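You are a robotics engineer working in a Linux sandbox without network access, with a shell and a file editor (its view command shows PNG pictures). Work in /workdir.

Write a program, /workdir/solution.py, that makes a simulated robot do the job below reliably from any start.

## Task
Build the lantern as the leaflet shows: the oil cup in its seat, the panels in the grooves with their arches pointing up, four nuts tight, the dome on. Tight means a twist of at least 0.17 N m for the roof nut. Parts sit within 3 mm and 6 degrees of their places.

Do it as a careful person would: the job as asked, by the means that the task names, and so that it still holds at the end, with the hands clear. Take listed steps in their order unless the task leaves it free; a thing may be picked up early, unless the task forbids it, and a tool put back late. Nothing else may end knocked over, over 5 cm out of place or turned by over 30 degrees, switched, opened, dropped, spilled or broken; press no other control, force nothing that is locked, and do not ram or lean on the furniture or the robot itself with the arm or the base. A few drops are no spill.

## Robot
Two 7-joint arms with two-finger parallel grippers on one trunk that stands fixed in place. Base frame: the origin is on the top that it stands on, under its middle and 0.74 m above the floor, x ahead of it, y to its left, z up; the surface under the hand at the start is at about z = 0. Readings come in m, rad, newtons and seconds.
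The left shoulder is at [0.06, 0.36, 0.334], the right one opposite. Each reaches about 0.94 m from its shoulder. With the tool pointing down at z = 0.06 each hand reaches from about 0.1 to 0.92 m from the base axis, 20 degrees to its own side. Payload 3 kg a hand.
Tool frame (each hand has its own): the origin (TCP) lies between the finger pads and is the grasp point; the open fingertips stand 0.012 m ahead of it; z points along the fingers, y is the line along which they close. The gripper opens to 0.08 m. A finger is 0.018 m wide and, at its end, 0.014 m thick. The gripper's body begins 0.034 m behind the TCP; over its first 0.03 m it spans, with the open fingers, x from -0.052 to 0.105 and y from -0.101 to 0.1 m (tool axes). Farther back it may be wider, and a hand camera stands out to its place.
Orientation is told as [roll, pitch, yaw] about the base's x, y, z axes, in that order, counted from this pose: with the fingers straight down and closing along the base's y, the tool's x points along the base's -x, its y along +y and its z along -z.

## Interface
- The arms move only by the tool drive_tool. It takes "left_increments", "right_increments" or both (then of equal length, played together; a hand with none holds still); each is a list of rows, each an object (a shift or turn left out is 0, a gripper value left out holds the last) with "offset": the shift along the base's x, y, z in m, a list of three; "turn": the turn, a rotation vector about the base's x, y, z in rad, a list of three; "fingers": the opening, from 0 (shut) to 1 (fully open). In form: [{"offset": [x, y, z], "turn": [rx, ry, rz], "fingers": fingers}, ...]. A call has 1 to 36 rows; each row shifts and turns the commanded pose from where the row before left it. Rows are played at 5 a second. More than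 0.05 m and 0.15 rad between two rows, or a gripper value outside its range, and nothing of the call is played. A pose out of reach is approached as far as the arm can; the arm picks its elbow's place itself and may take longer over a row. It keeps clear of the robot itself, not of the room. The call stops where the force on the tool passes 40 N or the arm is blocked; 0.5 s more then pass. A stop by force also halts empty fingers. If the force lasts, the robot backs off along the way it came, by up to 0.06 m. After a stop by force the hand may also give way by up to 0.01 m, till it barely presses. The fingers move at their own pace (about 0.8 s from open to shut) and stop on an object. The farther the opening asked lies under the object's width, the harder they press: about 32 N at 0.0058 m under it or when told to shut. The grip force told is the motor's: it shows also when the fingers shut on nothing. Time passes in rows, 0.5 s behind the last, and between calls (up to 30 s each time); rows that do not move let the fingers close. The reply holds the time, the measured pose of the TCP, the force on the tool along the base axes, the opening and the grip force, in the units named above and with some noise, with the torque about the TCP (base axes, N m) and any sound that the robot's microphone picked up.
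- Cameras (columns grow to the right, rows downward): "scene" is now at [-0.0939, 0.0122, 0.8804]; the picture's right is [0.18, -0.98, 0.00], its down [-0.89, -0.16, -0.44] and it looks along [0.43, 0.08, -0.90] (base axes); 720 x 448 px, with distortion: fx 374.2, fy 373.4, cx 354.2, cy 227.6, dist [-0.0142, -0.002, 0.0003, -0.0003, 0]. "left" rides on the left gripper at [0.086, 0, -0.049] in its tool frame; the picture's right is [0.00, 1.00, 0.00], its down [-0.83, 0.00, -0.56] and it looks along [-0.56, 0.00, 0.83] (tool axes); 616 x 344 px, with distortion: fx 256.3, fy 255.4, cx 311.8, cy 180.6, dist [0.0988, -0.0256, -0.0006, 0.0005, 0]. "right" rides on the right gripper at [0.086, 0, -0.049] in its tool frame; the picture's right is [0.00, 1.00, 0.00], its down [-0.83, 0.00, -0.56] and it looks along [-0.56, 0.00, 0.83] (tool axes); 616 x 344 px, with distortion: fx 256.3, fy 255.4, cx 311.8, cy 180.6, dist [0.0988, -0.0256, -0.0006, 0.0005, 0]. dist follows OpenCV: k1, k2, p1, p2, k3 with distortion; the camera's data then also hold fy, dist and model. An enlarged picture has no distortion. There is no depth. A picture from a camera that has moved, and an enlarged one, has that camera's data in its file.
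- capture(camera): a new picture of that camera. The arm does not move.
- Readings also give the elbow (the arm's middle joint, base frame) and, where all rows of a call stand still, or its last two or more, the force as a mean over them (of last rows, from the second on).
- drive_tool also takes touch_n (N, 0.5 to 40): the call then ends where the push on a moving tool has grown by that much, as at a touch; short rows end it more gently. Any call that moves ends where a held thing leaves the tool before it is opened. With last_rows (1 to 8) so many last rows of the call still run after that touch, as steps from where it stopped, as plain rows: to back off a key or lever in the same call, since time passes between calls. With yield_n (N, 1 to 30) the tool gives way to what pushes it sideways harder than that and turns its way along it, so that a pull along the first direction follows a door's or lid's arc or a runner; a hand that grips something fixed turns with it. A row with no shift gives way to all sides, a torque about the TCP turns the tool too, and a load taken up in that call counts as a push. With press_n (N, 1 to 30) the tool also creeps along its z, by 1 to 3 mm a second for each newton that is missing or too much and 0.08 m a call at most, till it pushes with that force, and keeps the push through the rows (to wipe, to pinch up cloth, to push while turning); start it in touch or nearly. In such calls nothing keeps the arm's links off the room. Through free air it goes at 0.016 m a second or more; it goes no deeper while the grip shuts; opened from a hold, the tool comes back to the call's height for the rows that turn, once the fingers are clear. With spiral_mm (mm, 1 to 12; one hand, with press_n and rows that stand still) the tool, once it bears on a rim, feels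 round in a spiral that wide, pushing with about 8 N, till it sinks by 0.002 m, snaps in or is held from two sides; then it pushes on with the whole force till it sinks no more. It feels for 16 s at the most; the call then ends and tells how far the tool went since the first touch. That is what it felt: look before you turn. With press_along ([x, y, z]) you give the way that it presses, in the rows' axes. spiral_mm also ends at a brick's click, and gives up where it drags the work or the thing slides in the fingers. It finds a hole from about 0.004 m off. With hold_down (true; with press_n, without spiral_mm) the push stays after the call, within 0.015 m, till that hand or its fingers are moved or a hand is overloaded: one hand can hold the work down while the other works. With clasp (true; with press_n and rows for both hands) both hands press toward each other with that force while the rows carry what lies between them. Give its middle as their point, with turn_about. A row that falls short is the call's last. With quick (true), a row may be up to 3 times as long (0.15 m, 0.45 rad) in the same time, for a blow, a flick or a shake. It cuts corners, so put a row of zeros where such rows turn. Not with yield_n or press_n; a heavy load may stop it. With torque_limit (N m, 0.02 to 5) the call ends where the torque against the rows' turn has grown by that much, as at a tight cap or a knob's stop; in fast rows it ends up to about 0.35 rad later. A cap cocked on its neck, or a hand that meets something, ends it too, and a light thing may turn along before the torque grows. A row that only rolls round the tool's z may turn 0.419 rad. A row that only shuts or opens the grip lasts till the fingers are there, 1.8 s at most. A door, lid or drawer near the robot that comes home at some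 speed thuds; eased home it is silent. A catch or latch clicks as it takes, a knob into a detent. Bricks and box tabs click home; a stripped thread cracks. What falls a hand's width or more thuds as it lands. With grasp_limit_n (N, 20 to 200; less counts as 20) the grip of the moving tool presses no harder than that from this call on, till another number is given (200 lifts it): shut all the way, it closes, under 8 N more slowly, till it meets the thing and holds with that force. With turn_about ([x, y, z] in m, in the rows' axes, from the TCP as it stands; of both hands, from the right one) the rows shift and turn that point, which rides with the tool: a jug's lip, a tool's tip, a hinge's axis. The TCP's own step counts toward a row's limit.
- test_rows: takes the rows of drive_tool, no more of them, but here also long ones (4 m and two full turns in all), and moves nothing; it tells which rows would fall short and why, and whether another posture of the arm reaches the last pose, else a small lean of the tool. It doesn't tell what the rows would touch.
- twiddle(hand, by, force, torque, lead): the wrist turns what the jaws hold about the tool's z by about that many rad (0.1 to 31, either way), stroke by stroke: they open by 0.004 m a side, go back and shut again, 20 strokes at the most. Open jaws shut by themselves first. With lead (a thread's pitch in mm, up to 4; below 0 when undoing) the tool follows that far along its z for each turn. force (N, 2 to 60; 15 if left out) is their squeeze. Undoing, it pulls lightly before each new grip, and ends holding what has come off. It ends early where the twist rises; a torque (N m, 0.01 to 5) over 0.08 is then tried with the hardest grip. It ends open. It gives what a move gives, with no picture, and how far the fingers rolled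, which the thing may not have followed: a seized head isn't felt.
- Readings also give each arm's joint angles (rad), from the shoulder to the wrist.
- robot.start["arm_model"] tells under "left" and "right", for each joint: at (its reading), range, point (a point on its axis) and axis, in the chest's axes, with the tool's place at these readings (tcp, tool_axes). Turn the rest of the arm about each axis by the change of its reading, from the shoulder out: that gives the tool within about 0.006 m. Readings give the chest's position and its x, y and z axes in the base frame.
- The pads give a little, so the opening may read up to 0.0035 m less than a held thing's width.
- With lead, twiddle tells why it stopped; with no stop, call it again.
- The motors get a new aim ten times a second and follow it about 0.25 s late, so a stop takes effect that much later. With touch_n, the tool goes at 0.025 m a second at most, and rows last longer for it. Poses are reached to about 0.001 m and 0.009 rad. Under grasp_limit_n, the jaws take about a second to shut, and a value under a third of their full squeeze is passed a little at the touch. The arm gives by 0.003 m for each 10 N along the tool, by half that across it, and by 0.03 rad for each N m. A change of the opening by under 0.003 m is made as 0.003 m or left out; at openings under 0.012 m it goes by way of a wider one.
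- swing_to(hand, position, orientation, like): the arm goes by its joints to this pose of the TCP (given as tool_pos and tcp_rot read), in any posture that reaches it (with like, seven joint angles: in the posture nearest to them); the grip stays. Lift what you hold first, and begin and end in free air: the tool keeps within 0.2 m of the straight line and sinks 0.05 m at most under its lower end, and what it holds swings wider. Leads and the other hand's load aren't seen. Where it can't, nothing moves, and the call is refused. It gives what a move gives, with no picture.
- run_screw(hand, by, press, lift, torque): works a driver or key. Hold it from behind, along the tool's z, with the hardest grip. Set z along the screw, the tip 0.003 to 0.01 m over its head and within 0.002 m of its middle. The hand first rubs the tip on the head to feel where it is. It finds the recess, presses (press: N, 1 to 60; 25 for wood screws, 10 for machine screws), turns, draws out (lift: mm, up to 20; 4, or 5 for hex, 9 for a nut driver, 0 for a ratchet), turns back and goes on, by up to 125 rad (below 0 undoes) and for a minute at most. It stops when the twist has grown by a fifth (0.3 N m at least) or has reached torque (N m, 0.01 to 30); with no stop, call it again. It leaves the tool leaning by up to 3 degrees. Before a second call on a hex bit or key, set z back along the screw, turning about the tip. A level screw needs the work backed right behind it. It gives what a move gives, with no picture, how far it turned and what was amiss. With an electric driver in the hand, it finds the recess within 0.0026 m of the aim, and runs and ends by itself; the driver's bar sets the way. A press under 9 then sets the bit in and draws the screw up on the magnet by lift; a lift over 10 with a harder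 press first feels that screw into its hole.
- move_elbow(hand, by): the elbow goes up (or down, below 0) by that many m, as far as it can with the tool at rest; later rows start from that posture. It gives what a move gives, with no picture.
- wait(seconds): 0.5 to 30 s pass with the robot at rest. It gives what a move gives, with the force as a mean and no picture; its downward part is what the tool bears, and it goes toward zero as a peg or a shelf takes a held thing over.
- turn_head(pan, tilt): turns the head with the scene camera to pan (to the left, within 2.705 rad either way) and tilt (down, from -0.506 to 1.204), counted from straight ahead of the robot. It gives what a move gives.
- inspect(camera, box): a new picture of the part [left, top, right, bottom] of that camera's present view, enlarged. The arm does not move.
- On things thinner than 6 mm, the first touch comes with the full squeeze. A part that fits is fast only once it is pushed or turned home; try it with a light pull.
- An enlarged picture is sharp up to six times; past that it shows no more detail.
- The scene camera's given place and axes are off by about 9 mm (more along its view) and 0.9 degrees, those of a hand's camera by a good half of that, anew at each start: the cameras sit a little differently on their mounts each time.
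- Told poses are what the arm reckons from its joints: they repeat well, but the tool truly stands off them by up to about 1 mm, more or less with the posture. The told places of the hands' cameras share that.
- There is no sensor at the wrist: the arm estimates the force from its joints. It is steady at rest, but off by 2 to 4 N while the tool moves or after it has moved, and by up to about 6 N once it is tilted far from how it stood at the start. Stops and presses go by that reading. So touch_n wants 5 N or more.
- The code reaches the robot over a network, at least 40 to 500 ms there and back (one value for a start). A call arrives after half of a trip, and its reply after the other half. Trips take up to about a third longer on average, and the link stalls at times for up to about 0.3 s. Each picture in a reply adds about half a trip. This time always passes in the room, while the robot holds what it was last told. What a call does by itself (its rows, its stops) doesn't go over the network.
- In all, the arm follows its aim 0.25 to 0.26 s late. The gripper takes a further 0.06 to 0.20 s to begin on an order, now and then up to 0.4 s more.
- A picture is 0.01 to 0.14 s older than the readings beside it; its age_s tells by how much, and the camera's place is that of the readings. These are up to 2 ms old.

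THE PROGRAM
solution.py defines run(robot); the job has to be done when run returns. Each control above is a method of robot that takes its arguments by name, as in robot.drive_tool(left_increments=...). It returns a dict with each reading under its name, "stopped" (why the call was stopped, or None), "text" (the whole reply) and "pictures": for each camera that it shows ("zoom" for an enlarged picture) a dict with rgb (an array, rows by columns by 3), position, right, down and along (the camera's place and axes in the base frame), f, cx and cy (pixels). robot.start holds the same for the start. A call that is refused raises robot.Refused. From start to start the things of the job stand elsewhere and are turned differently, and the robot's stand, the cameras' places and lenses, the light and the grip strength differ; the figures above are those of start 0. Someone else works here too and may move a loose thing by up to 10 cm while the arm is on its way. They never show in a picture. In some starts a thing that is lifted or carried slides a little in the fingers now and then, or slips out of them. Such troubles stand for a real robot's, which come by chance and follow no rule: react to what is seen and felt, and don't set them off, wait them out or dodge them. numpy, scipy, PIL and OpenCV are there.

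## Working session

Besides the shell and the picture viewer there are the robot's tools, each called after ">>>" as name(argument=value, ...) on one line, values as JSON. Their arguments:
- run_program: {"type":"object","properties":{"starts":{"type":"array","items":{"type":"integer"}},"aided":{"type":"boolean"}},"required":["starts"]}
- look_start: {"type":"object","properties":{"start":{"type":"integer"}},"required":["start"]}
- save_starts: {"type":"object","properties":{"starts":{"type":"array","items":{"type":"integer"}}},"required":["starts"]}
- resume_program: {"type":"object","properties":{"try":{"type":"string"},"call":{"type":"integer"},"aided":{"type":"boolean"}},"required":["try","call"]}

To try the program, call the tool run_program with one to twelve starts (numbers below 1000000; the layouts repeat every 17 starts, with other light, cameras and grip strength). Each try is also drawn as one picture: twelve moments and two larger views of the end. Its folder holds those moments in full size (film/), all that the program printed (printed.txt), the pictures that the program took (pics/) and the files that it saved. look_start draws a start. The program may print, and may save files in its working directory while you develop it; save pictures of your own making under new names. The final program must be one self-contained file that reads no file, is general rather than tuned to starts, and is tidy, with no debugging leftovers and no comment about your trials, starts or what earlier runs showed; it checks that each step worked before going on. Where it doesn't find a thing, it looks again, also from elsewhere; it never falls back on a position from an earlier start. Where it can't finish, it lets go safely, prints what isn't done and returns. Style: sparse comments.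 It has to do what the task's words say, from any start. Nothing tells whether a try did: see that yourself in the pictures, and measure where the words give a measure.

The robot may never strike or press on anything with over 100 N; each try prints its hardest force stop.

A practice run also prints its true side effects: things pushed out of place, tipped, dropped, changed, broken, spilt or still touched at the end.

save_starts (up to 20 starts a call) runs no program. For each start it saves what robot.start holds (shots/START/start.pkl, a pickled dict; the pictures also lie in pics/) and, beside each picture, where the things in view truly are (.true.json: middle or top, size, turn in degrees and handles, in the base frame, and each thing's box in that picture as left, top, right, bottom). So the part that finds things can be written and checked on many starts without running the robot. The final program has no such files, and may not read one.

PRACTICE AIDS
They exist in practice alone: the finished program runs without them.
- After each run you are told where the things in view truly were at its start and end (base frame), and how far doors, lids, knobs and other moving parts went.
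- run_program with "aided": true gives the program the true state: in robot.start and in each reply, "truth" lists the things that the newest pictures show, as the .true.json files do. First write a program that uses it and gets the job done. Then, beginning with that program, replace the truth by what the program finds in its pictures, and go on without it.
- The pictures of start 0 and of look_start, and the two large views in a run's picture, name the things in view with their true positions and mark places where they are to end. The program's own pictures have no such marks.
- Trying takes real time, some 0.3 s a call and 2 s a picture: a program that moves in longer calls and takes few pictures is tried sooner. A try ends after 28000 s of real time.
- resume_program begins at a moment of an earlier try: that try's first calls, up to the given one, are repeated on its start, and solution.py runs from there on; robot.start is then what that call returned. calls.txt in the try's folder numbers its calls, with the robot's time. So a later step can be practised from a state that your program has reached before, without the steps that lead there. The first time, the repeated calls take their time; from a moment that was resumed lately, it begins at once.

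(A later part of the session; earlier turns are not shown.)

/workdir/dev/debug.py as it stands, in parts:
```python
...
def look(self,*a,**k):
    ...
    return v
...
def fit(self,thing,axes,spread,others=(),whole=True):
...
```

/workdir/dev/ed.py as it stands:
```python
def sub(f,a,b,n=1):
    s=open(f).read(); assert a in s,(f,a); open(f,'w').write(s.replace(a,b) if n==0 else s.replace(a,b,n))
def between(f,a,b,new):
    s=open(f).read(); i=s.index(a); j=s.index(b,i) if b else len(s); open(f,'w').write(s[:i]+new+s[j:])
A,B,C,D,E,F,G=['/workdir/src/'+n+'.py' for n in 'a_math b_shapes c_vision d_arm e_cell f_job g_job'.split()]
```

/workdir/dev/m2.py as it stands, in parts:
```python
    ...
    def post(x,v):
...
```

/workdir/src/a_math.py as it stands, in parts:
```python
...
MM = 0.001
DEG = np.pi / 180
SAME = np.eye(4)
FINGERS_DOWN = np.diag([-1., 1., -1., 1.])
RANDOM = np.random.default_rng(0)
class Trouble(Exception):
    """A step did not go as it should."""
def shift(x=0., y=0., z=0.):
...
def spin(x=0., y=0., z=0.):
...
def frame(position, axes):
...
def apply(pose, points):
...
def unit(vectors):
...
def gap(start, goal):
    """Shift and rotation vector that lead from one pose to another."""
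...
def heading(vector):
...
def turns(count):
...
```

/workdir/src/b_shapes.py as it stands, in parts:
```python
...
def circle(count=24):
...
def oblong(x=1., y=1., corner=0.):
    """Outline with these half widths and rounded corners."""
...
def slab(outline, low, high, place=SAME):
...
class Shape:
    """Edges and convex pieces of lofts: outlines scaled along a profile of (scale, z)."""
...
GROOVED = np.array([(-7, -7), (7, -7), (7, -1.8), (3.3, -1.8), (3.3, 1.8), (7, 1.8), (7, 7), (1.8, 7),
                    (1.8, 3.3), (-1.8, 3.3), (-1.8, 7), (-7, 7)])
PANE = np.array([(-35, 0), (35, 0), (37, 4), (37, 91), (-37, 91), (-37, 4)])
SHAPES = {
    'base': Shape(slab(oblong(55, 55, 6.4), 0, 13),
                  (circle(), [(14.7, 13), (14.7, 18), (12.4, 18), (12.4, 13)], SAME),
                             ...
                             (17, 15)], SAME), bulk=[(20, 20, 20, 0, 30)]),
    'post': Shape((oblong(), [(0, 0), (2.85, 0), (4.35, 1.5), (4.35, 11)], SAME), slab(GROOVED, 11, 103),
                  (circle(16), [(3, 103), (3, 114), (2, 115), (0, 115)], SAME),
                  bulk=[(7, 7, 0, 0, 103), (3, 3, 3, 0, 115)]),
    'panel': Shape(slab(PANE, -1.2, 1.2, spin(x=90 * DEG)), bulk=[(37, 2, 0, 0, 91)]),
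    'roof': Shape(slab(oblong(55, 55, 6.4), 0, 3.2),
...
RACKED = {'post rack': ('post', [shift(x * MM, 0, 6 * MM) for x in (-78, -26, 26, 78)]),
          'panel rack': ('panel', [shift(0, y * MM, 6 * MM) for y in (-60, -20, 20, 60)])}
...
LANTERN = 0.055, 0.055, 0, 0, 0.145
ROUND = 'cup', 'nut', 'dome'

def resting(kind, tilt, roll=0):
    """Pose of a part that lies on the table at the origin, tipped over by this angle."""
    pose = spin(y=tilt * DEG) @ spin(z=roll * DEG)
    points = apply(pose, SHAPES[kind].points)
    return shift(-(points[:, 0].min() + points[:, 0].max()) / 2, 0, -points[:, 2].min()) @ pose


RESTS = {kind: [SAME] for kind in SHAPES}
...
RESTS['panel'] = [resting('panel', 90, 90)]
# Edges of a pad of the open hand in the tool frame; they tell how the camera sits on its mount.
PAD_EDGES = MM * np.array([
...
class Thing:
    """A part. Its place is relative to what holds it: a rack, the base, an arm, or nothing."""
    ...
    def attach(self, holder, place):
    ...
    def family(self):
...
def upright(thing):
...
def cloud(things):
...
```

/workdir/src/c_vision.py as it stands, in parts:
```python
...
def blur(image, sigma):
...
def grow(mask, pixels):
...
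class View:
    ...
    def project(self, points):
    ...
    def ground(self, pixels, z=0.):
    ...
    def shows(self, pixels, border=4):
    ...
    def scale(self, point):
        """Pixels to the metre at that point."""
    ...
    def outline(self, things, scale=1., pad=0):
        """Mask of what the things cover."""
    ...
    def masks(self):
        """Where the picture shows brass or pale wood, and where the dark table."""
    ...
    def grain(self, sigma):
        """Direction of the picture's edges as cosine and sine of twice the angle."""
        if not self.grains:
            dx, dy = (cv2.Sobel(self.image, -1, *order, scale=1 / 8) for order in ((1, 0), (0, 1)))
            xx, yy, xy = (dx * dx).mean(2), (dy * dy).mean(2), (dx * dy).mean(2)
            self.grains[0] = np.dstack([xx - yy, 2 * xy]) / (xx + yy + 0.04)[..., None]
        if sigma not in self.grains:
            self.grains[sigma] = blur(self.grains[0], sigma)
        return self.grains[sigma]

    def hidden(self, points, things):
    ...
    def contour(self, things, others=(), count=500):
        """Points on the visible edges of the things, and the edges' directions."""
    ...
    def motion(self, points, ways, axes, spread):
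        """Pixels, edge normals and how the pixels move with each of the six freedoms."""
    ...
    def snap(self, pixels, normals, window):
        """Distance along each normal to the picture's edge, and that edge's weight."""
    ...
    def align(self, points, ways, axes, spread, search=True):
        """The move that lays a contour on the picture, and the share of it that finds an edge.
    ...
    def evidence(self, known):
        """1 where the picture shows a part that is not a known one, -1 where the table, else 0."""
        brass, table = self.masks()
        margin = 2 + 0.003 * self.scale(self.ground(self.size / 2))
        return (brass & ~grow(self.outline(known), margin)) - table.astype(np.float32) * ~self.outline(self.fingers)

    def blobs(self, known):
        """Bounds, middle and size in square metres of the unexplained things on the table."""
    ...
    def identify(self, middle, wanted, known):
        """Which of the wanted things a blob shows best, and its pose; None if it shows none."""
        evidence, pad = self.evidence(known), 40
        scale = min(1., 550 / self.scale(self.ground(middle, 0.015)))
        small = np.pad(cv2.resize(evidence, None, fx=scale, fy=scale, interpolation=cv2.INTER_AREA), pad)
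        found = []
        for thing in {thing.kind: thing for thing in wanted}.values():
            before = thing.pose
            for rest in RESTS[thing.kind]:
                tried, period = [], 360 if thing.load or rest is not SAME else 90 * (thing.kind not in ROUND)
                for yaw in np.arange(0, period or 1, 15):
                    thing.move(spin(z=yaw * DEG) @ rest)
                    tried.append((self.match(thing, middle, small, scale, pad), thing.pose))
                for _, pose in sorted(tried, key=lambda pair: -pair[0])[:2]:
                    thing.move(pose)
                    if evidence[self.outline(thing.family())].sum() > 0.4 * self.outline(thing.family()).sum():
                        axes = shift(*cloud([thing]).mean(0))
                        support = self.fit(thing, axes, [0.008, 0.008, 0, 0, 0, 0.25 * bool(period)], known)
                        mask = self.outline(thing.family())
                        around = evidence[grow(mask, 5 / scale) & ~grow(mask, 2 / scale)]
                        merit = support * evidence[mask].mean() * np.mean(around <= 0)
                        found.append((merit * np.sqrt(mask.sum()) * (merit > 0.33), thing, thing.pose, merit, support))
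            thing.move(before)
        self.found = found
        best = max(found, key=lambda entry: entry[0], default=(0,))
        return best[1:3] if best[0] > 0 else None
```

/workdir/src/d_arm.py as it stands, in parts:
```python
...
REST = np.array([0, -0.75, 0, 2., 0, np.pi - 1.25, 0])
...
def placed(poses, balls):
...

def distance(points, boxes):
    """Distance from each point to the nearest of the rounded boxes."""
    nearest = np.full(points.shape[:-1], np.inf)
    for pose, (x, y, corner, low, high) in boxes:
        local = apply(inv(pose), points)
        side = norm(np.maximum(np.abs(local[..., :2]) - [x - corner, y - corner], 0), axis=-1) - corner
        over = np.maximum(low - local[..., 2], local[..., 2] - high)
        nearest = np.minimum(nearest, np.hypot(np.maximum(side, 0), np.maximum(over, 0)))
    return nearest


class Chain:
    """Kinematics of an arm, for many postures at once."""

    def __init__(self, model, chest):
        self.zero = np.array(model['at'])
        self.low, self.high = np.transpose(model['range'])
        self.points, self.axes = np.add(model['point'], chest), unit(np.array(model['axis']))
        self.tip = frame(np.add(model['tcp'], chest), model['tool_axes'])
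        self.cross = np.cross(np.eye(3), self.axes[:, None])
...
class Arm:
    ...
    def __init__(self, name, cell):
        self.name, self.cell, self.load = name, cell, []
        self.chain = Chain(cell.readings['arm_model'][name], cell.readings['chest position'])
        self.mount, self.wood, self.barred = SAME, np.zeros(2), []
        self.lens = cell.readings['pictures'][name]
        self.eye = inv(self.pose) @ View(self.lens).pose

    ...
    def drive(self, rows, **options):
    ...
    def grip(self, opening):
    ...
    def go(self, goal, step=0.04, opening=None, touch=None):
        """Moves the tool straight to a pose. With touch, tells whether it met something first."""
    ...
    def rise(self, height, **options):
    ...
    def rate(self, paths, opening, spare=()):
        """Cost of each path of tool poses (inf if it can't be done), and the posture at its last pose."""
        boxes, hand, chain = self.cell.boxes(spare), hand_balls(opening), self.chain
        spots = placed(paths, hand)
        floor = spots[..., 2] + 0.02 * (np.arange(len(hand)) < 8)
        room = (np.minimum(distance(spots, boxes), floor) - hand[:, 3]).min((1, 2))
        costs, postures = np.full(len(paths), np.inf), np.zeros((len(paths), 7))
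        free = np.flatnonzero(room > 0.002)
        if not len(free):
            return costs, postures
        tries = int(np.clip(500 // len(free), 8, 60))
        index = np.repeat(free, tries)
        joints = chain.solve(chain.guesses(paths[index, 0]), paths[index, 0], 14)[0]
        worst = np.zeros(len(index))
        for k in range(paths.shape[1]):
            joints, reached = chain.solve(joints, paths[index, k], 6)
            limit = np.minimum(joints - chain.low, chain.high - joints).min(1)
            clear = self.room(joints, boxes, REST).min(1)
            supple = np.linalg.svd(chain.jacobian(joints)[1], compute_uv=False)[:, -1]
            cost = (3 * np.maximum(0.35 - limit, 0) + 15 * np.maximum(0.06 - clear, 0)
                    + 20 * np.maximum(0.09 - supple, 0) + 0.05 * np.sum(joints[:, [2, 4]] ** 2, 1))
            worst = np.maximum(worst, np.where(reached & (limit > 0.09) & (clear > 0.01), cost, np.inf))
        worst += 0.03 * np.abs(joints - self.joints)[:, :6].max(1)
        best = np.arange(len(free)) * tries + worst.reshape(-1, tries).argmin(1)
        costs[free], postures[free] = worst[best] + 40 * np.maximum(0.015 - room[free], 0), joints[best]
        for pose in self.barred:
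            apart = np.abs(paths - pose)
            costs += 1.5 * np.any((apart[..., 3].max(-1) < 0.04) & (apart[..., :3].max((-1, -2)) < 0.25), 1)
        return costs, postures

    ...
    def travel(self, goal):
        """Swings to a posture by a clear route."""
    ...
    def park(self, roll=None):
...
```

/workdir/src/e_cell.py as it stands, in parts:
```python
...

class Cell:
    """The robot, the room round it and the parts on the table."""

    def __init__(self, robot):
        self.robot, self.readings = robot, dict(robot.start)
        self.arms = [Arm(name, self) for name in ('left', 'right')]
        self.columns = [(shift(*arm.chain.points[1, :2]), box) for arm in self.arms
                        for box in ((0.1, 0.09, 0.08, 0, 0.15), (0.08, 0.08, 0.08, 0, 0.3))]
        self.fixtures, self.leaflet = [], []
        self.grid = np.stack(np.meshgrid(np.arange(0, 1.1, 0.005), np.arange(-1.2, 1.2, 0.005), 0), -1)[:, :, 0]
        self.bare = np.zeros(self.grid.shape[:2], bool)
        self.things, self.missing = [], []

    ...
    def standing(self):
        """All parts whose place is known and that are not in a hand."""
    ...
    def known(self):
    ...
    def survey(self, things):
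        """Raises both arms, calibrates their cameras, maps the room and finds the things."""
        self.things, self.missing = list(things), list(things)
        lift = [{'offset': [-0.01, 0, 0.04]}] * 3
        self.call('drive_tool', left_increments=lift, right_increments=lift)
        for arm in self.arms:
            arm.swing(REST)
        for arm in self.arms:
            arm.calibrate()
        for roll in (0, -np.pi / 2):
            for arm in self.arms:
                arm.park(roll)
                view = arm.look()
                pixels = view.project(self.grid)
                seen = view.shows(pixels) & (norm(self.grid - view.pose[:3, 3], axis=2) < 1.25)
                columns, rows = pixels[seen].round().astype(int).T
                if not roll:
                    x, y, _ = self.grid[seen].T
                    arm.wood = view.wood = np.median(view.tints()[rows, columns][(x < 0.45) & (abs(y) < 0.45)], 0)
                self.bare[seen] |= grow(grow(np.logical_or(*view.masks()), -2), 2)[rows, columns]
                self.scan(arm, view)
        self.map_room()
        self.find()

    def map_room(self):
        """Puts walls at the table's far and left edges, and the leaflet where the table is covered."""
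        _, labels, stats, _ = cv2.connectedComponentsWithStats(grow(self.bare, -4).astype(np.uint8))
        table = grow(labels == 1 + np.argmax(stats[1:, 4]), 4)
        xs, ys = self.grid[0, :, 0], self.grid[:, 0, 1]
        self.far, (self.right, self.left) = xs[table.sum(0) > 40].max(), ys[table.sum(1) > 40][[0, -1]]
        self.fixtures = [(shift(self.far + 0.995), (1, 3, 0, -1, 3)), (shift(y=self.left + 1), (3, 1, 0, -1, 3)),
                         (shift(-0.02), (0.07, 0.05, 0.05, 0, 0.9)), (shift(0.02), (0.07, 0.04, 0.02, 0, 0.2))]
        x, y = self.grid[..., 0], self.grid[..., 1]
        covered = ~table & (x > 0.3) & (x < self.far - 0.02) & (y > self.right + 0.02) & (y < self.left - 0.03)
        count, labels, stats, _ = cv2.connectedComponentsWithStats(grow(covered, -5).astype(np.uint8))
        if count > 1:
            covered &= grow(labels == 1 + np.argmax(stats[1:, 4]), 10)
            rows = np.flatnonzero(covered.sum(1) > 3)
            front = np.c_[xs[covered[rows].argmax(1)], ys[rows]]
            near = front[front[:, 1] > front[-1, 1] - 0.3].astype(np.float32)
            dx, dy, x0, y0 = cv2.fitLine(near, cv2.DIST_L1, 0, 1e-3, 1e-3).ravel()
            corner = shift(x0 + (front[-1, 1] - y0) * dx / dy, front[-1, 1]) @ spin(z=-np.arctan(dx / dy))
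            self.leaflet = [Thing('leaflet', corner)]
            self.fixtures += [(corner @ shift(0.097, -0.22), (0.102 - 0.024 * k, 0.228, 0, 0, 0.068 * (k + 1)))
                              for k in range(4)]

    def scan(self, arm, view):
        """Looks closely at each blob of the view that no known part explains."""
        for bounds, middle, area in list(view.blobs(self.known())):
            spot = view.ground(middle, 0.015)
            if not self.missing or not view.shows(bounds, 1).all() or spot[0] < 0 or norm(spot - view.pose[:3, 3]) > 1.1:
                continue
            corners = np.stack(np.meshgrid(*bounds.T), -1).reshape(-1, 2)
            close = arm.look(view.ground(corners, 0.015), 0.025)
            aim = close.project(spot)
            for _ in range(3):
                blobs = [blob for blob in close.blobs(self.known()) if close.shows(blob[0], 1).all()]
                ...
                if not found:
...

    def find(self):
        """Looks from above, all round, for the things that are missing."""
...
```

```bash
cd /workdir; python3 - <<'P'
exec(open('dev/ed.py').read())
between(B,"def resting(","# Edges of a pad",'''def grounded(kind, pose):
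    """The same attitude of a part, standing on the table over the origin."""
    points = apply(pose, SHAPES[kind].points)
    return shift(*-(points.min(0) + points.max(0))[:2] / 2, -points[:, 2].min()) @ pose


LYING = {kind: grounded(kind, spin(y=tilt * DEG) @ spin(z=roll * DEG)) for kind, tilt, roll in (
    ('cup', 84, 0), ('post', 90, 0), ('panel', 90, 90), ('nut', 93, 0), ('dome', 100, 0))}
# The turns about its axis after which a part is taken for the same.
SPINS = {'post': turns(4), 'panel': turns(2), 'roof': turns(4), **dict.fromkeys(ROUND, turns(24))}
# What tells a part's head from its foot, and the turns that leave the rest of it much the same.
MARKS = {'post': ('post ends', [shift(z=0.057) @ spin(y=angle) @ shift(z=-0.057) for angle in (0, np.pi)]),
         'panel': ('piercings', [shift(z=0.0455) @ spin(y=angle) @ shift(z=-0.0455) for angle in (0, np.pi)])}
''')
sub(B,'''    'post': Shape((oblong(), [(0, 0), (2.85, 0), (4.35, 1.5), (4.35, 11)], SAME), slab(GROOVED, 11, 103),
                  (circle(16), [(3, 103), (3, 114), (2, 115), (0, 115)], SAME),
                  bulk=[(7, 7, 0, 0, 103), (3, 3, 3, 0, 115)]),
''','''    'post': Shape(FOOT, slab(GROOVED, 11, 103), STUD, bulk=[(7, 7, 0, 0, 103), (3, 3, 3, 0, 115)]),
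    'post ends': Shape(FOOT, STUD),
    'piercings': Shape(*[(DIAMOND, [(1.2, 1.2), (1, 1.2), (1, -1.2), (1.2, -1.2)],
                          shift(6.06 * MM * column, 0, (80 - 8.37 * row) * MM) @ spin(x=90 * DEG))
                         for row in range(6, 9) for column in (-4, -3, -2, 2, 3, 4) if (row + column) % 2 == 0],
                       slab(PANE, -1.2, 1.2, spin(x=90 * DEG))),
''')
sub(B,"SHAPES = {\n","""DIAMOND = np.array([(4, 0), (0, 4), (-4, 0), (0, -4)])
FOOT = oblong(), [(0, 0), (2.85, 0), (4.35, 1.5), (4.35, 11)], SAME
STUD = circle(16), [(3, 103), (3, 114), (2, 115), (0, 115)], SAME
SHAPES = {
""")
sub(C,'''            for rest in RESTS[thing.kind]:
''','''            for rest in [SAME] * (thing.kind not in MARKS) + [LYING['nut']] * (thing.kind == 'nut'):
''')
sub(C,'''        brass, table = self.masks()
        margin =''','''        brass, table = self.masks()
        margin =''')
open(C,'a').write('''

class Search:
    """Finds a fallen part, however it lies, in several views of one place."""

    def __init__(self, views, thing, known):
        self.views, self.thing, self.known, self.maps = views, thing, known, []
        shape = thing.shape
        lengths = norm(shape.edges[:, 1] - shape.edges[:, 0], axis=1)
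        count = 200 if thing.kind in ROUND else 70
        index, part = np.divmod(np.interp(np.linspace(0, lengths.sum(), count + 2)[1:-1],
                                          np.r_[0, np.cumsum(lengths)], np.arange(len(lengths) + 1)), 1)
        edges, self.sharp = shape.edges[index.astype(int)], shape.sharp[index.astype(int)]
        self.middle = (shape.points.min(0) + shape.points.max(0)) / 2
        self.points = (edges[:, 0] + part[:, None] * (edges[:, 1] - edges[:, 0]) - self.middle).astype(np.float32)
        self.ways, self.normals = unit(edges[:, 1] - edges[:, 0]).astype(np.float32), edges[:, 2:].astype(np.float32)
        self.body = self.points[::count // 40] * 0.85
        for view in views:
            pixels = 0.004 * view.scale(view.ground(view.size / 2))
            explained = np.zeros(view.size[::-1], bool)
            explained[tuple(view.project(view.contour(known, count=4000)[0]).round().astype(int).T[::-1])] = True
            explained = grow(explained, 0.3 * pixels + 1) | grow(view.outline(view.fingers), pixels)
            evidence = view.evidence(known)
            solid = grow(grow(evidence > 0, pixels), -pixels)
            self.maps.append((np.dstack([view.grain(0) * ~explained[..., None],
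                                         np.where(solid, 1, 2 * np.minimum(evidence, 0))]).astype(np.float32), explained))

    def score(self, axes, middles, sigma):
        """How well edges and body agree with the pictures, blurred by sigma, for many poses."""
        total = 0
        for view, (image, _) in zip(self.views, self.maps):
            pixels = max(1., sigma * view.scale(middles.mean(0)))
            image = blur(image, pixels) * np.float32([0.8 * pixels, 0.8 * pixels, 1])
            turn = (axes.swapaxes(1, 2) @ view.pose[:3, :3]).astype(np.float32)
            place = ((middles - view.pose[:3, 3]) @ view.pose[:3, :3]).astype(np.float32)[:, None]

            def sample(points):
                local = points @ turn + place
                flat = local[..., :2] / local[..., 2:]
                spots = (flat * view.focal + view.centre).astype(np.float32)
                return flat, cv2.remap(image, spots, None, cv2.INTER_LINEAR)

            flat, values = sample(self.points)
            ways = self.ways @ turn
            dx, dy = np.moveaxis(ways[..., :2] - flat * ways[..., 2:], 2, 0)
            eye = -(place @ turn.swapaxes(1, 2))[:, 0]
            a, b = (eye @ normal.T > np.sum(normal * self.points, 1) for normal in self.normals.swapaxes(0, 1))
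            length = np.hypot(dx, dy) + 1e-6
            seen = np.where(self.sharp, a | b, a ^ b) * length
            agree = ((dy * dy - dx * dx) * values[..., 0] - 2 * dx * dy * values[..., 1]) / length ** 2
            total += np.sum(seen * agree.clip(-1, 1), 1) / (seen.sum(1) + 1) + 0.5 * sample(self.body)[1][..., 2].mean(1)
        return total

    def scatter(self, spot, boxes, count):
        """Random ways to lie near the spot, on the table or on other things."""
        rests = np.array([SAME, spin(y=np.pi)] + 4 * [LYING.get(self.thing.kind, SAME)])[:, :3, :3]
        spreads = RANDOM.choice([0, 0.1, 0.3, 1.2], count)[:, None]
        axes = (Rotation.from_rotvec(RANDOM.uniform(0, 2 * np.pi, (count, 1)) * [0, 0, 1])
                * Rotation.from_rotvec(spreads * RANDOM.normal(size=(count, 3)))).as_matrix() @ RANDOM.choice(rests, count)
        middles = np.c_[spot[:2] + RANDOM.normal(0, 0.05, (count, 2)), np.zeros(count)]
        points = self.points[::len(self.points) // 35] @ axes.swapaxes(1, 2) + middles[:, None]
        rises = height(points, boxes) - points[..., 2]
        lowest = rises[np.arange(count), points[..., 2].argmin(1)]
        middles[:, 2] = np.where(np.arange(count) % 2, lowest, rises.max(1))
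        return axes, middles

    def candidates(self, spot, boxes):
        """A few distinct poses that fit the pictures."""
        groups = []
        for _ in range(3):
            axes, middles = self.scatter(spot, boxes, 16000)
            for sigma in MM * np.array([6, 5, 4, 3, 2.5, 2, 1.5, 1.2, 1, 0.8]):
                sunk = np.maximum(-(self.points @ axes[:, 2].T + middles[:, 2]).min(0) - 0.002, 0)
                scores = self.score(axes, middles, sigma) - 100 * sunk
                order = np.argsort(-scores)
                niches = np.c_[middles / 0.012, 2 * np.abs(axes[:, :, 2])].round()[order]
                best = order[np.sort(np.unique(niches, axis=0, return_index=True)[1])[:int(2e4 * sigma)]]
                best = np.r_[best, order[:20]]
                found = [(scores[k], frame(middles[k], axes[k].T) @ shift(*-self.middle)) for k in best[:4]]
                steps = sigma * RANDOM.normal(size=(30 * len(best), 6)) * RANDOM.uniform(0.2, 1.5, (30 * len(best), 1))
                steps[:len(best)] = 0
                twist = Rotation.from_rotvec(steps[:, 3:] / np.sqrt(np.sum(self.points ** 2, 1)[:, None] - self.points ** 2).max(0))
                axes, middles = np.tile(axes[best], (30, 1, 1)) @ twist.as_matrix(), np.tile(middles[best], (30, 1)) + steps[:, :3]
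            groups += found
        return [pose for _, pose in sorted(groups, key=lambda entry: -entry[0])[:8]]

    def merit(self, pose, play):
        """Fits the part within this play of a pose; tells how well the pictures show it there, and the pose."""
        thing, turn = self.thing, play / np.abs(self.points).max()
        thing.move(pose)
        for view in self.views * 2:
            spread = np.array([play] * 3 + [turn] * 2 + [turn * (thing.kind not in ROUND)])
            move, _ = view.align(*view.contour([thing], self.known, 250), thing.pose @ shift(*self.middle), spread, False)
            thing.move(move @ thing.pose)
        weights, areas = [np.zeros(30)], [np.zeros(30)]
        for view, (image, explained) in zip(self.views, self.maps):
            points, ways = view.contour([thing], self.known, 2000)
            if len(points):
                pixels, normals, _ = view.motion(points, ways, SAME, np.zeros(6))
                error, weight = view.snap(pixels, normals, 2)
                fresh = ~explained[tuple(pixels.round().astype(int).T[::-1])]
                weights.append((weight * np.exp(-(error / 1.5) ** 2))[fresh])
                areas.append(image[..., 2][view.outline([thing])])
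        return np.concatenate(weights).mean() + 0.3 * np.concatenate(areas).mean(), thing.pose


def turn_right_way(views, thing, known):
    """Swaps head and foot of a post or panel if its marks say so; tells whether they did."""
    kind, flips = MARKS[thing.kind]
    others, supports = [other for other in known if other is not thing], []
    for flip in flips:
        marks = Thing(kind, thing.pose @ flip)
        supports.append(sum(view.align(*view.contour([marks], others + [thing]), marks.pose,
                                       MM * np.array([0.5, 0.5, 1, 0, 0, 0]))[1] for view in views))
    thing.move(thing.pose @ flips[np.argmax(supports)])
    return np.argmax(supports) > 0
''')
sub(C,'''        if sigma not in self.grains:''','''        if sigma not in self.grains:''')
# geometry helpers move up to the shapes
between(D,"def distance(points, boxes):","class Chain:","")
open(B,'a').write('''

def box_gaps(points, pose, box):
    """How far points lie beside and over or under a rounded box."""
    (x, y, corner, low, high), local = box, apply(inv(pose), points)
    side = norm(np.maximum(np.abs(local[..., :2]) - [x - corner, y - corner], 0), axis=-1) - corner
    return np.maximum(side, 0), np.maximum(np.maximum(low - local[..., 2], local[..., 2] - high), 0)


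def distance(points, boxes):
    nearest = np.full(points.shape[:-1], np.inf)
    for pose, box in boxes:
        nearest = np.minimum(nearest, np.hypot(*box_gaps(points, pose, box)))
    return nearest


def height(points, boxes):
    """Height of the table, or of the upright boxes, at these places."""
    tops = np.zeros(points.shape[:-1])
    for pose, box in boxes:
        if pose[2, 2] > 0.95:
            tops = np.maximum(tops, (box_gaps(points, pose, box)[0] == 0) * (pose[2, 3] + box[4]))
    return tops
''')
sub(D,'''        floor = spots[..., 2] + 0.02 * (np.arange(len(hand)) < 8)
        room = (np.minimum(distance(spots, boxes), floor) - hand[:, 3]).min((1, 2))
''','''        room = np.minimum(distance(spots, boxes), spots[..., 2]) - hand[:, 3]
        room = np.minimum(room, distance(spots, self.cell.columns) - hand[:, 3] - 0.008)
        room[..., :8] += 0.004 * (spots[..., :8, 2] < 0.03) * (room[..., :8] > 0.002)
        room = room.min((1, 2))
''')
sub(D,"        self.mount, self.wood, self.barred = SAME, np.zeros(2), []\n","        self.mount, self.wood, self.barred = SAME, np.zeros(2), []\n        self.pinch, self.width, self.patience = None, 0., 0\n")
between(E,"        self.columns = [","        self.fixtures, self.leaflet","""        self.columns = [(shift(*arm.chain.points[1, :2]), (0.096, 0.096, 0.096, 0, 0.22)) for arm in self.arms]
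""")
sub(E,"(shift(-0.02), (0.07, 0.05, 0.05, 0, 0.9)), (shift(0.02), (0.07, 0.04, 0.02, 0, 0.2))]","(shift(-0.01), (0.06, 0.05, 0.05, 0, 0.9)), (SAME, (0.07, 0.07, 0.07, 0, 0.03))]")
sub(E,'''        self.map_room()
        self.find()
''','''        self.map_room()
''')
between(E,"    def find(self):",None,'''    def overviews(self, rolls):
        for roll in rolls:
            for arm in self.arms:
                self.other(arm).park()
                arm.park(roll)
                yield arm, arm.look()

    def find(self):
        """Looks from above, all round, for the things that are missing."""
        for arm, view in self.overviews(ROLLS):
            self.scan(arm, view)
            if not self.missing:
                return

    def clues(self, thing):
        """Places to look for a part at: unexplained blobs, where it was last, where it may be hidden."""
        last = cloud([thing]).mean(0)
        for rolls in (ROLLS[:2], ROLLS[2:]):
            spots = [view.ground(middle, 0.01) for _, view in self.overviews(rolls)
                     for _, middle, _ in view.blobs(self.known() + self.leaflet)]
            spots = [spot for spot in spots if 0 < spot[0] < self.far and self.right < spot[1] < self.left]
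            yield from sorted(spots, key=lambda spot: norm(spot - last))[:3]
            yield last
        yield from (other.pose[:3, 3] for other in self.things if other.load or other.kind in RACKED)

    def look_round(self, spot):
        """Three views of a place from different sides."""
        spot = np.r_[spot[:2], 0.02 + height(spot, self.boxes()).clip(0, 0.1) / 2]
        poses = np.array([shift(*spot) @ yaw @ spin(y=tilt) @ FINGERS_DOWN @ shift(0.56 * far - 0.086, 0, 0.049 - 0.83 * far)
                          for far, tilt in ((0.3, 0), (0.37, 0), (0.33, -0.4)) for yaw in turns(12)])
        sides, tours = unit(poses[:, :2, 0]), []
        for arm in self.arms:
            costs, postures = arm.rate(poses[:, None], 0.08)
            costs, tour = np.minimum(costs + 0.3 * (np.arange(36) // 12), 20), []
            for _ in range(3):
                tour.append((costs.min(), postures[costs.argmin()]))
                costs = costs + 4 * np.maximum(sides @ sides[costs.argmin()], 0) ** 2
            tours.append((sum(cost for cost, _ in tour), arm, [posture for cost, posture in tour if cost < 20]))
        _, arm, postures = min(tours, key=lambda tour: tour[0])
        self.other(arm).park()
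        views = []
        for posture in sorted(postures, key=lambda posture: posture[6]):
            arm.travel(posture)
            views.append(arm.look(spot[None], 0.09))
        return views
''')
sub(E,"class Cell:","ROLLS = -np.pi / 2, 0, -np.pi, np.pi / 2, -2.4, -0.8\n\n\nclass Cell:")
sub(E,"            if not self.missing or not view.shows(bounds, 1).all()","            if not self.missing or not view.shows(bounds, 1).all()")
P
cat > src/f_job.py <<'P'


# ---------------------------------------------------------------- handling

STEEPEST = 58 * DEG
FROM_ABOVE = 0, -12, 12, -24, 24, -36, 36, 48
FROM_BESIDE = [sign * lean for lean in (44, 62, 78, 93, 108, 124, 138) for sign in (1, -1)]
EDGEWAYS = [spin(z=90 * DEG), spin(z=-90 * DEG)]
Plan = namedtuple('Plan', 'cost seat arm pinch grasp posture', defaults=[np.inf, 0] + [None] * 4)


def tilt_of(tools):
    return np.arccos(np.clip(-tools[..., 2, 2], -1, 1))


class Pinch:
    """A way to take a part, in mm and degrees.

    The pads close at a height over its foot, with the tool leaning from its axis and drawn back; the hand
    lifts it by hover, and has to let go when it is still short of its seat.
    """

    def __init__(self, height, width, opening, hover, leans, spins=turns(24), back=0, short=0, thin=False):
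        self.width, self.opening, self.hover, self.back, self.short = MM * np.array([width, opening, hover, back, short])
        self.clearance, self.bite = (0.3 * MM, -0.5 * MM) if thin else (2.5 * MM, 4 * MM)
        self.poses = np.array([yaw @ shift(z=height * MM) @ spin(y=lean * DEG) @ FINGERS_DOWN @ shift(z=-self.back)
                               for lean in leans for yaw in spins])
        self.tips = MM * np.array([(x, side * y, 12) for x in (-9, 9) for side in (-1, 1)
                                   for y in (width / 2, opening / 2 + 12)])

    def grasps(self, pose, boxes):
        """Tool poses in the part's frame, raised till the fingertips clear what is under them, and their costs."""
        tools = pose @ self.poses
        tips = placed(tools, self.tips)
        lift = np.maximum(height(tips, boxes) + self.clearance - tips[..., 2], 0).max(1)
        depth = np.abs(tools[:, 2, :3]) @ [0.009, 0, 0.012 - self.back]
        tools[:, 2, 3] += lift
        fair = (tilt_of(tools) < STEEPEST) & (lift < depth - self.bite)
        return inv(pose) @ tools[fair], (1.2 * tilt_of(tools) + 5 * np.abs(tools[:, 2, 1]))[fair]

    def descents(self, goals, sweep=0.):
        """Key poses of the way down to each goal, from the goal up."""
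        twists = [goals @ spin(z=angle) for angle in (-sweep, sweep) if sweep]
        return np.stack(twists + [shift(z=self.hover * part) @ goals for part in (0, 0.25, 0.6, 1)], 1)


# The pinches that a part can be mounted with, and further ones to move it with.
MOUNTING = {'cup': [Pinch(25, 39.5, 60, 80, FROM_ABOVE), Pinch(19, 38, 56, 80, FROM_BESIDE)],
            'post': [Pinch(91, 14, 28, 135, FROM_ABOVE, turns(4)), Pinch(91, 14, 28, 90, (44, -44, 54, -54), turns(4))],
            'panel': [Pinch(83, 2, 20, 135, (0, -12, 12), turns(2)),
                      Pinch(72, 74, 80, 90, (44, -44, 54, -54), EDGEWAYS, short=51, thin=True)],
            'roof': [Pinch(19.5, 54, 74, 80, (0, -12, 12))],
            'nut': [Pinch(16.5, 25, 40, 70, [0])],
            'dome': [Pinch(66, 15, 36, 70, FROM_ABOVE), Pinch(23, 57, 76, 80, FROM_BESIDE)]}
MOVING = {**MOUNTING,
          'post': [Pinch(at, 14, 26, 70, FROM_BESIDE[2:-2], turns(4)) for at in (57, 25, 91)],
          'panel': [Pinch(at, 74, 80, 70, (48, -48, 62, -62, 118, -118, 132, -132), EDGEWAYS, thin=True)
                    for at in (45, 18, 74)],
          'nut': [Pinch(16.5, 25, 40, 70, FROM_ABOVE), Pinch(14.5, 25, 38, 70, FROM_BESIDE, back=6)]}
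ANYHOW = Pinch(0, 0, 48, 60, FROM_ABOVE)
RING = Pinch(25.5, 31, 44, 70, (0, -12, 12), [SAME, spin(z=np.pi)])


def lying(thing):
    """Turns the model of a part about its axis till it lies as its rest pose does."""
    pose, up = thing.pose, LYING[thing.kind][2, :3]
    spins = [spin(z=heading(pose[2]) - heading(up))] if thing.kind in ROUND else SPINS[thing.kind]
    return max((pose @ turn for turn in spins), key=lambda pose: pose[2, :3] @ up)


def levelled(thing, rest):
    """The rest pose under a thing that is nearly in it."""
    spot = thing.pose @ inv(rest)
    return shift(*spot[:2, 3]) @ spin(z=heading(spot[:3, 0])) @ rest


class Handler:
    """Takes parts, carries them and puts them on the table."""

    def __init__(self, robot):
        self.cell, self.base, self.reserved = Cell(robot), Thing('base'), []

    def hand_of(self, thing):
        return thing.holder if thing.holder in self.cell.arms else None

    def loose(self):
        return [thing for thing in self.cell.standing() if thing.holder is None and thing.kind in MOVING]

    def placings(self, arm, thing, pinch, grasps, seats, sweep=0.):
        """Cost and hovering posture for each grasp at each seat."""
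        goals = np.array([shift(z=pinch.short * seat[2, 2]) @ seat @ grasp for grasp in grasps for seat, _ in seats])
        _, first, index = np.unique(goals.reshape(-1, 16).round(4) + 0., axis=0, return_index=True, return_inverse=True)
        goals, index = goals[first], index.ravel()
        outward = goals[:, :2, 3] - self.base.pose[:2, 3]
        facing = np.sum(unit(goals[:, :2, 0]) * unit(outward), 1)
        fair = np.abs(facing) > 0.97 if sweep else tilt_of(goals) < STEEPEST
        costs, postures = np.full(len(goals), np.inf), np.zeros((len(goals), 7))
        costs[fair], postures[fair] = arm.rate(pinch.descents(goals[fair], sweep), pinch.opening, [thing])
        costs += 1.2 * tilt_of(goals) + 0.2 * (abs(norm(outward, axis=1) - 0.05) < 0.03) * (1 - facing)
        return (costs[index].reshape(len(grasps), -1) + [cost for _, cost in seats],
                postures[index].reshape(len(grasps), -1, 7))

    def choose(self, thing, pinches, seats, sweep=0.):
        """The cheapest plan to take a thing to one of the seats."""
        best, boxes = Plan(), self.cell.boxes([thing])
        for rank, pinch in enumerate(pinches):
            origin = shift(*cloud([thing]).mean(0)) if pinch is ANYHOW else thing.pose
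            grasps, extra = pinch.grasps(origin, boxes)
            grasps, extra = inv(thing.pose) @ origin @ grasps, extra + 0.5 * rank
            fair = tilt_of(np.array([seat for seat, _ in seats])[:, None] @ grasps).min(0) < STEEPEST
            for arm in self.cell.arms:
                chosen = np.flatnonzero(fair & (extra < best.cost))
                costs, postures = arm.rate(pinch.descents(thing.pose @ grasps[chosen]), pinch.opening, [thing])
                costs += extra[chosen] + 0.2 * (np.abs(arm.joints - REST)[:6].max() < 0.1)
                cheap = [k for k in np.argsort(costs) if costs[k] < best.cost][:max(5, 300 // len(seats))]
                if cheap:
                    costs = costs[cheap, None] + self.placings(arm, thing, pinch, grasps[chosen[cheap]], seats, sweep)[0]
                    if costs.min() < best.cost:
                        k, seat = np.unravel_index(costs.argmin(), costs.shape)
                        best = Plan(costs.min(), seat, arm, pinch, grasps[chosen[cheap[k]]], postures[cheap[k]])
        return best

    def free_spots(self, thing, count, ignored=()):
        """Roomy places on the table that both arms reach, each with a cost."""
        cell = self.cell
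        spots = np.stack(np.meshgrid(np.arange(0.22, cell.far - 0.12, 0.02), np.arange(-0.44, 0.45, 0.02), 0), -1)
        spots = spots.reshape(-1, 3)
        boxes = cell.boxes([*thing.family(), *ignored]) + self.reserved
        boxes += [(self.base.pose, LANTERN)] * (thing is not self.base)
        points = apply(LYING[thing.kind] if thing.kind in MARKS else SAME, thing.shape.points)
        room = distance(spots, boxes) - max(norm(points[:, :2], axis=1).max(), 0.018)
        tall = distance(spots + [0, 0, 0.09], [box for box in boxes if box[1][4] > 0.06])
        feet = distance(spots, cell.columns)
        costs = (20 * np.maximum(0.06 - room, 0) + 8 * np.maximum(0.17 - tall, 0) + 8 * np.maximum(0.25 - feet, 0)
                 + norm(spots[:, :2] - [0.38, 0], axis=1) + 0.5 * norm(spots[:, :2] - thing.pose[:2, 3], axis=1))
        costs[(room < 0.008) | (spots[:, 1] < cell.right + 0.1)] = np.inf
        chosen = []
        while len(chosen) < count and np.isfinite(costs.min()):
            chosen.append((shift(*spots[costs.argmin()]), costs.min()))
            costs[norm(spots - chosen[-1][0][:3, 3], axis=1) < 0.07] = np.inf
        if not chosen:
            raise Trouble('there is no free place on the table')
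        return chosen

    def table_seats(self, thing, attitude):
        return [(spot @ yaw @ attitude, cost) for spot, cost in self.free_spots(thing, 4) for yaw in turns(12)]

    def lose(self, thing, why):
        thing.attach(None, thing.pose)
        self.cell.things += [thing] * (thing not in self.cell.things)
        self.cell.missing.append(thing)
        raise Trouble(why)

    def locate(self, arm, view, thing, spread):
        """Measures a thing that stands on the table; if it has gone, it counts as missing."""
        before = thing.pose
        spins = not (upright(thing) and thing.kind in ROUND)
        axes = shift(*cloud([thing]).mean(0))
        support = view.fit(thing, axes, [spread, spread, 0, 0, 0, spins * spread * 12], self.cell.known())
        shown = view.outline(thing.family()) & ~view.outline(view.fingers + arm.load)
        if support < 0.25 or not shown.any() or view.masks()[1][shown].mean() > (0.45 if thing.kind == 'panel' else 0.3):
            thing.move(before)
            self.lose(thing, f'the {thing.kind} is not where it was')

    def refine(self, view, thing):
        """Measures a part within the play that its holder leaves it."""
        play = {'post': [0.001, 0.001, 0, 0.015, 0.015, 0.1], 'panel': [0.002, 0.001, 0, 0.1, 0.005, 0.02],
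                'roof': [0.002, 0.002, 0, 0, 0, 0.02]}.get(thing.kind, [0.002, 0.002, 0, 0, 0, 0])
        return view.fit(thing, thing.pose, play, self.cell.known(), whole=False)

    def find_grooves(self, view, post):
        """Turns a post by quarters till its grooves lie as the notches in its top; tells whether it had to."""
        contrasts = np.full(4, np.nan)
        for k, side in enumerate(turns(4)):
            levels = []
            for across in ((-0.8, 0, 0.8), (-3.5, 3.5)):
                spots = apply(post.pose @ side, MM * np.array([(x, y, 103.2) for x in (4.2, 5.2, 6.2) for y in across]))
                pixels = view.project(spots[~view.hidden(spots, [post])])
                if len(pixels) > 2:
                    levels.append(np.median(map_coordinates(view.image.mean(2), pixels.T[::-1], order=1)))
            if len(levels) == 2:
                contrasts[k] = abs(levels[0] / levels[1] - 1)
        votes = np.nan_to_num(contrasts / np.nanmax([*contrasts, 0.2]) - 0.5)
        quarter = np.argmax(votes + np.roll(votes, -1) + [0.3, 0, 0, 0])
        post.move(post.pose @ turns(4)[quarter])
        return quarter > 0

    def holds(self, arm):
        return abs(arm.opening - arm.width) < min(0.003, 0.6 * arm.width)

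    def check_hold(self, arm, thing):
        if not self.holds(arm):
            raise Trouble(f'the {thing.kind} has slipped in the fingers')

    def measure_held(self, arm, view, thing):
        """Measures how a part lies between the pads; a slide is believed only if it fits clearly better."""
        self.check_hold(arm, thing)
        before, tried = thing.pose, []
        for drop, play, doubt in ((0, 0, 0), (0.004, 0.004, 0.1), (0.012, 0.004, 0.13)):
            if all(support < 0.9 - doubt for support, _ in tried):
                thing.move(shift(z=-drop) @ before)
                spread = ([0.0002, 0.0006, play, 0.008, 0.015 + 10 * play, 0.01] if thing.kind in MARKS else
                          [0.001 + play, 0.0006, play, 0.003, 0.003 + 40 * play, 0])
                tried.append((view.fit(thing, arm.pose, spread, self.cell.known()) - doubt, thing.pose))
        support, pose = max(tried, key=lambda entry: entry[0])
        thing.move(pose if support > 0.25 else before)
        if support <= 0.25:
            raise Trouble(f'the {thing.kind} cannot be made out in the fingers')

    def over(self, thing, goal):
        """The pose from which the open fingers come straight down round a thing."""
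        way = unit([0, 0, 1] - goal[2, 1] * goal[:3, 1])
        return shift(*way * np.clip(cloud([thing])[:, 2].max() - goal[2, 3] + 0.022, 0.015, 0.06)) @ goal

    def approach(self, thing, plan):
        """Brings the open hand over a thing and measures it from close by."""
        arm, root, planned = plan.arm, thing.holder or thing, thing.pose
        self.cell.other(arm).park()
        arm.travel(plan.posture)
        self.locate(arm, arm.look(cloud(root.family()), 0.02), root, 0.014)
        if norm(gap(planned, thing.pose)[0]) > 0.01:
            raise Trouble(f'the {thing.kind} stands off the place that was planned for')
        arm.go(self.over(thing, thing.pose @ plan.grasp), opening=plan.pinch.opening)
        view = arm.look(cloud([thing]))
        if root is thing:
            self.locate(arm, view, thing, 0.004)
            if thing.kind in MARKS and not upright(thing) and turn_right_way([view], thing, self.cell.known()):
                thing.move(lying(thing))
                raise Trouble(f'the {thing.kind} lies the other way round than was planned for')
        elif self.refine(view, thing) < 0.35:
            self.lose(thing, f'the {thing.kind} is not in its place in the {root.kind}')
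        elif thing.kind == 'post' and self.find_grooves(view, thing):
            raise Trouble('the post has its grooves on other sides than was planned for')

    def reach(self, thing, plan):
        arm, goal = plan.arm, thing.pose @ plan.grasp
        arm.go(shift(*0.7 * gap(goal, self.over(thing, goal))[0]) @ goal)
        deeper = 0.003 * (plan.pinch.bite < 0)
        if arm.go(shift(z=-deeper) @ goal, step=0.004, touch=7) and gap(goal, arm.pose)[0][2] > 0.002:
            arm.barred.append(goal)
            raise Trouble(f'the hand met something on its way down to the {thing.kind}')

    def take(self, thing, plan):
        arm, pinch = plan.arm, plan.pinch
        self.reach(thing, plan)
        arm.grip(0)
        if arm.opening < 0.001 or pinch.width and abs(arm.opening - pinch.width) > 0.003:
            arm.grip(pinch.opening)
            arm.barred.append(arm.pose)
            raise Trouble(f'the fingers did not close well on the {thing.kind}')
        askew = gap(inv(plan.grasp), inv(arm.pose) @ thing.pose)[0]
        thing.attach(arm, shift(askew[0], 0, askew[2]) @ inv(plan.grasp))
        arm.pinch, arm.width, arm.patience = pinch, arm.opening, 0
        arm.drive([{'offset': [0, 0, 0.002]}] * 2)
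        arm.rise(0.016, step=0.005)
        arm.rise(pinch.hover - 0.02, step=0.03)
        self.check_hold(arm, thing)

    def carry(self, arm, thing, seats, sweep=0.):
        """Brings the held thing over the best of the seats and tells which that is."""
        costs, postures = self.placings(arm, thing, arm.pinch, [inv(thing.place)], seats, sweep)
        if not np.isfinite(costs.min()):
            raise Trouble(f'the {thing.kind} cannot be brought to its place as it is held')
        arm.travel(postures[0, costs.argmin()])
        return int(costs.argmin())

    def release(self, arm, thing, holder, place):
        arm.grip(arm.pinch.opening)
        thing.attach(holder, place)
        arm.rise(0.03, step=0.01)
        arm.rise(0.04)

    def set_down(self, arm, thing, seats, rest=None):
        """Puts the held thing on the table. Without a rest pose that it comes to, it has to be looked for."""
        seat = seats[self.carry(arm, thing, seats)][0]
        arm.go(shift(z=0.03) @ seat @ inv(thing.place))
        if rest is not None:
            self.measure_held(arm, arm.look(cloud([thing]), 0.015), thing)
        arm.go(shift(z=-0.004) @ seat @ inv(thing.place), step=0.002, touch=5)
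        self.cell.things += [thing] * (thing not in self.cell.things)
        if rest is None:
            self.cell.missing.append(thing)
            self.release(arm, thing, None, thing.pose)
        else:
            self.release(arm, thing, None, levelled(thing, rest))
            self.locate(arm, arm.look(cloud([thing]), 0.02), thing, 0.008)

    def shift_to(self, thing, pinches, seats, rest=None):
        """Moves a thing to one of these places on the table; False if no arm can."""
        plan = self.choose(thing, pinches, seats)
        if plan.arm:
            self.approach(thing, plan)
            self.take(thing, plan)
            self.set_down(plan.arm, thing, seats, rest)
        return bool(plan.arm)

    def stand_up(self, thing):
        """Sets a round part upright in a roomy place; a lying one with the hand tilted first one way, then the other."""
        leans = (0,) if upright(thing) or thing.kind != 'nut' else (8, 16)
        seats = [(seat, cost + lean / 15) for lean in leans
                 for seat, cost in self.table_seats(thing, shift(z=8.6 * MM * np.sin(lean * DEG)) @ spin(y=lean * DEG))]
        return self.shift_to(thing, MOVING[thing.kind], seats, SAME)

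    def lay_down(self, thing):
        """Lays a part in a roomy place, turned so that a tilted hand can take it there."""
        rest, pinch = LYING[thing.kind], (MOVING if thing.kind in ROUND else MOUNTING)[thing.kind][-1]
        grasps = pinch.grasps(rest, [])[0]
        grasps = grasps[(tilt_of(grasps) < STEEPEST) & (np.abs((rest @ grasps)[:, 2, 1]) < 0.01)]
        seats = self.table_seats(thing, rest)
        later = np.min([self.placings(arm, thing, pinch, grasps, seats)[0] for arm in self.cell.arms], (0, 1))
        seats = [(seat, cost) for (seat, _), cost in zip(seats, later) if np.isfinite(cost)]
        return bool(seats) and self.shift_to(thing, MOVING[thing.kind], seats, rest)

    def make_room(self, thing):
        """Moves a loose part to a better place or attitude; False if no hand gets at it."""
        if thing.kind not in MARKS and self.stand_up(thing):
            return True
        if thing.kind in LYING and not upright(thing) and self.lay_down(thing):
            return True
        return thing.kind == 'nut' and self.shift_to(thing, [ANYHOW], self.table_seats(thing, grounded('nut', thing.pose)))

    def clear_round(self, thing):
        """Moves a loose neighbour away from a thing; False if there is none that a hand gets at."""
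        near = [(distance(cloud([thing]), [(other.pose, box) for box in other.shape.bulk]).min(), k, other)
                for k, other in enumerate(self.loose()) if other is not thing]
        return any(self.make_room(other) for apart, _, other in sorted(near)
                   if apart < 0.03 + 1.5 * cloud([other])[:, 2].max())
P
```

```text
(no output)
```

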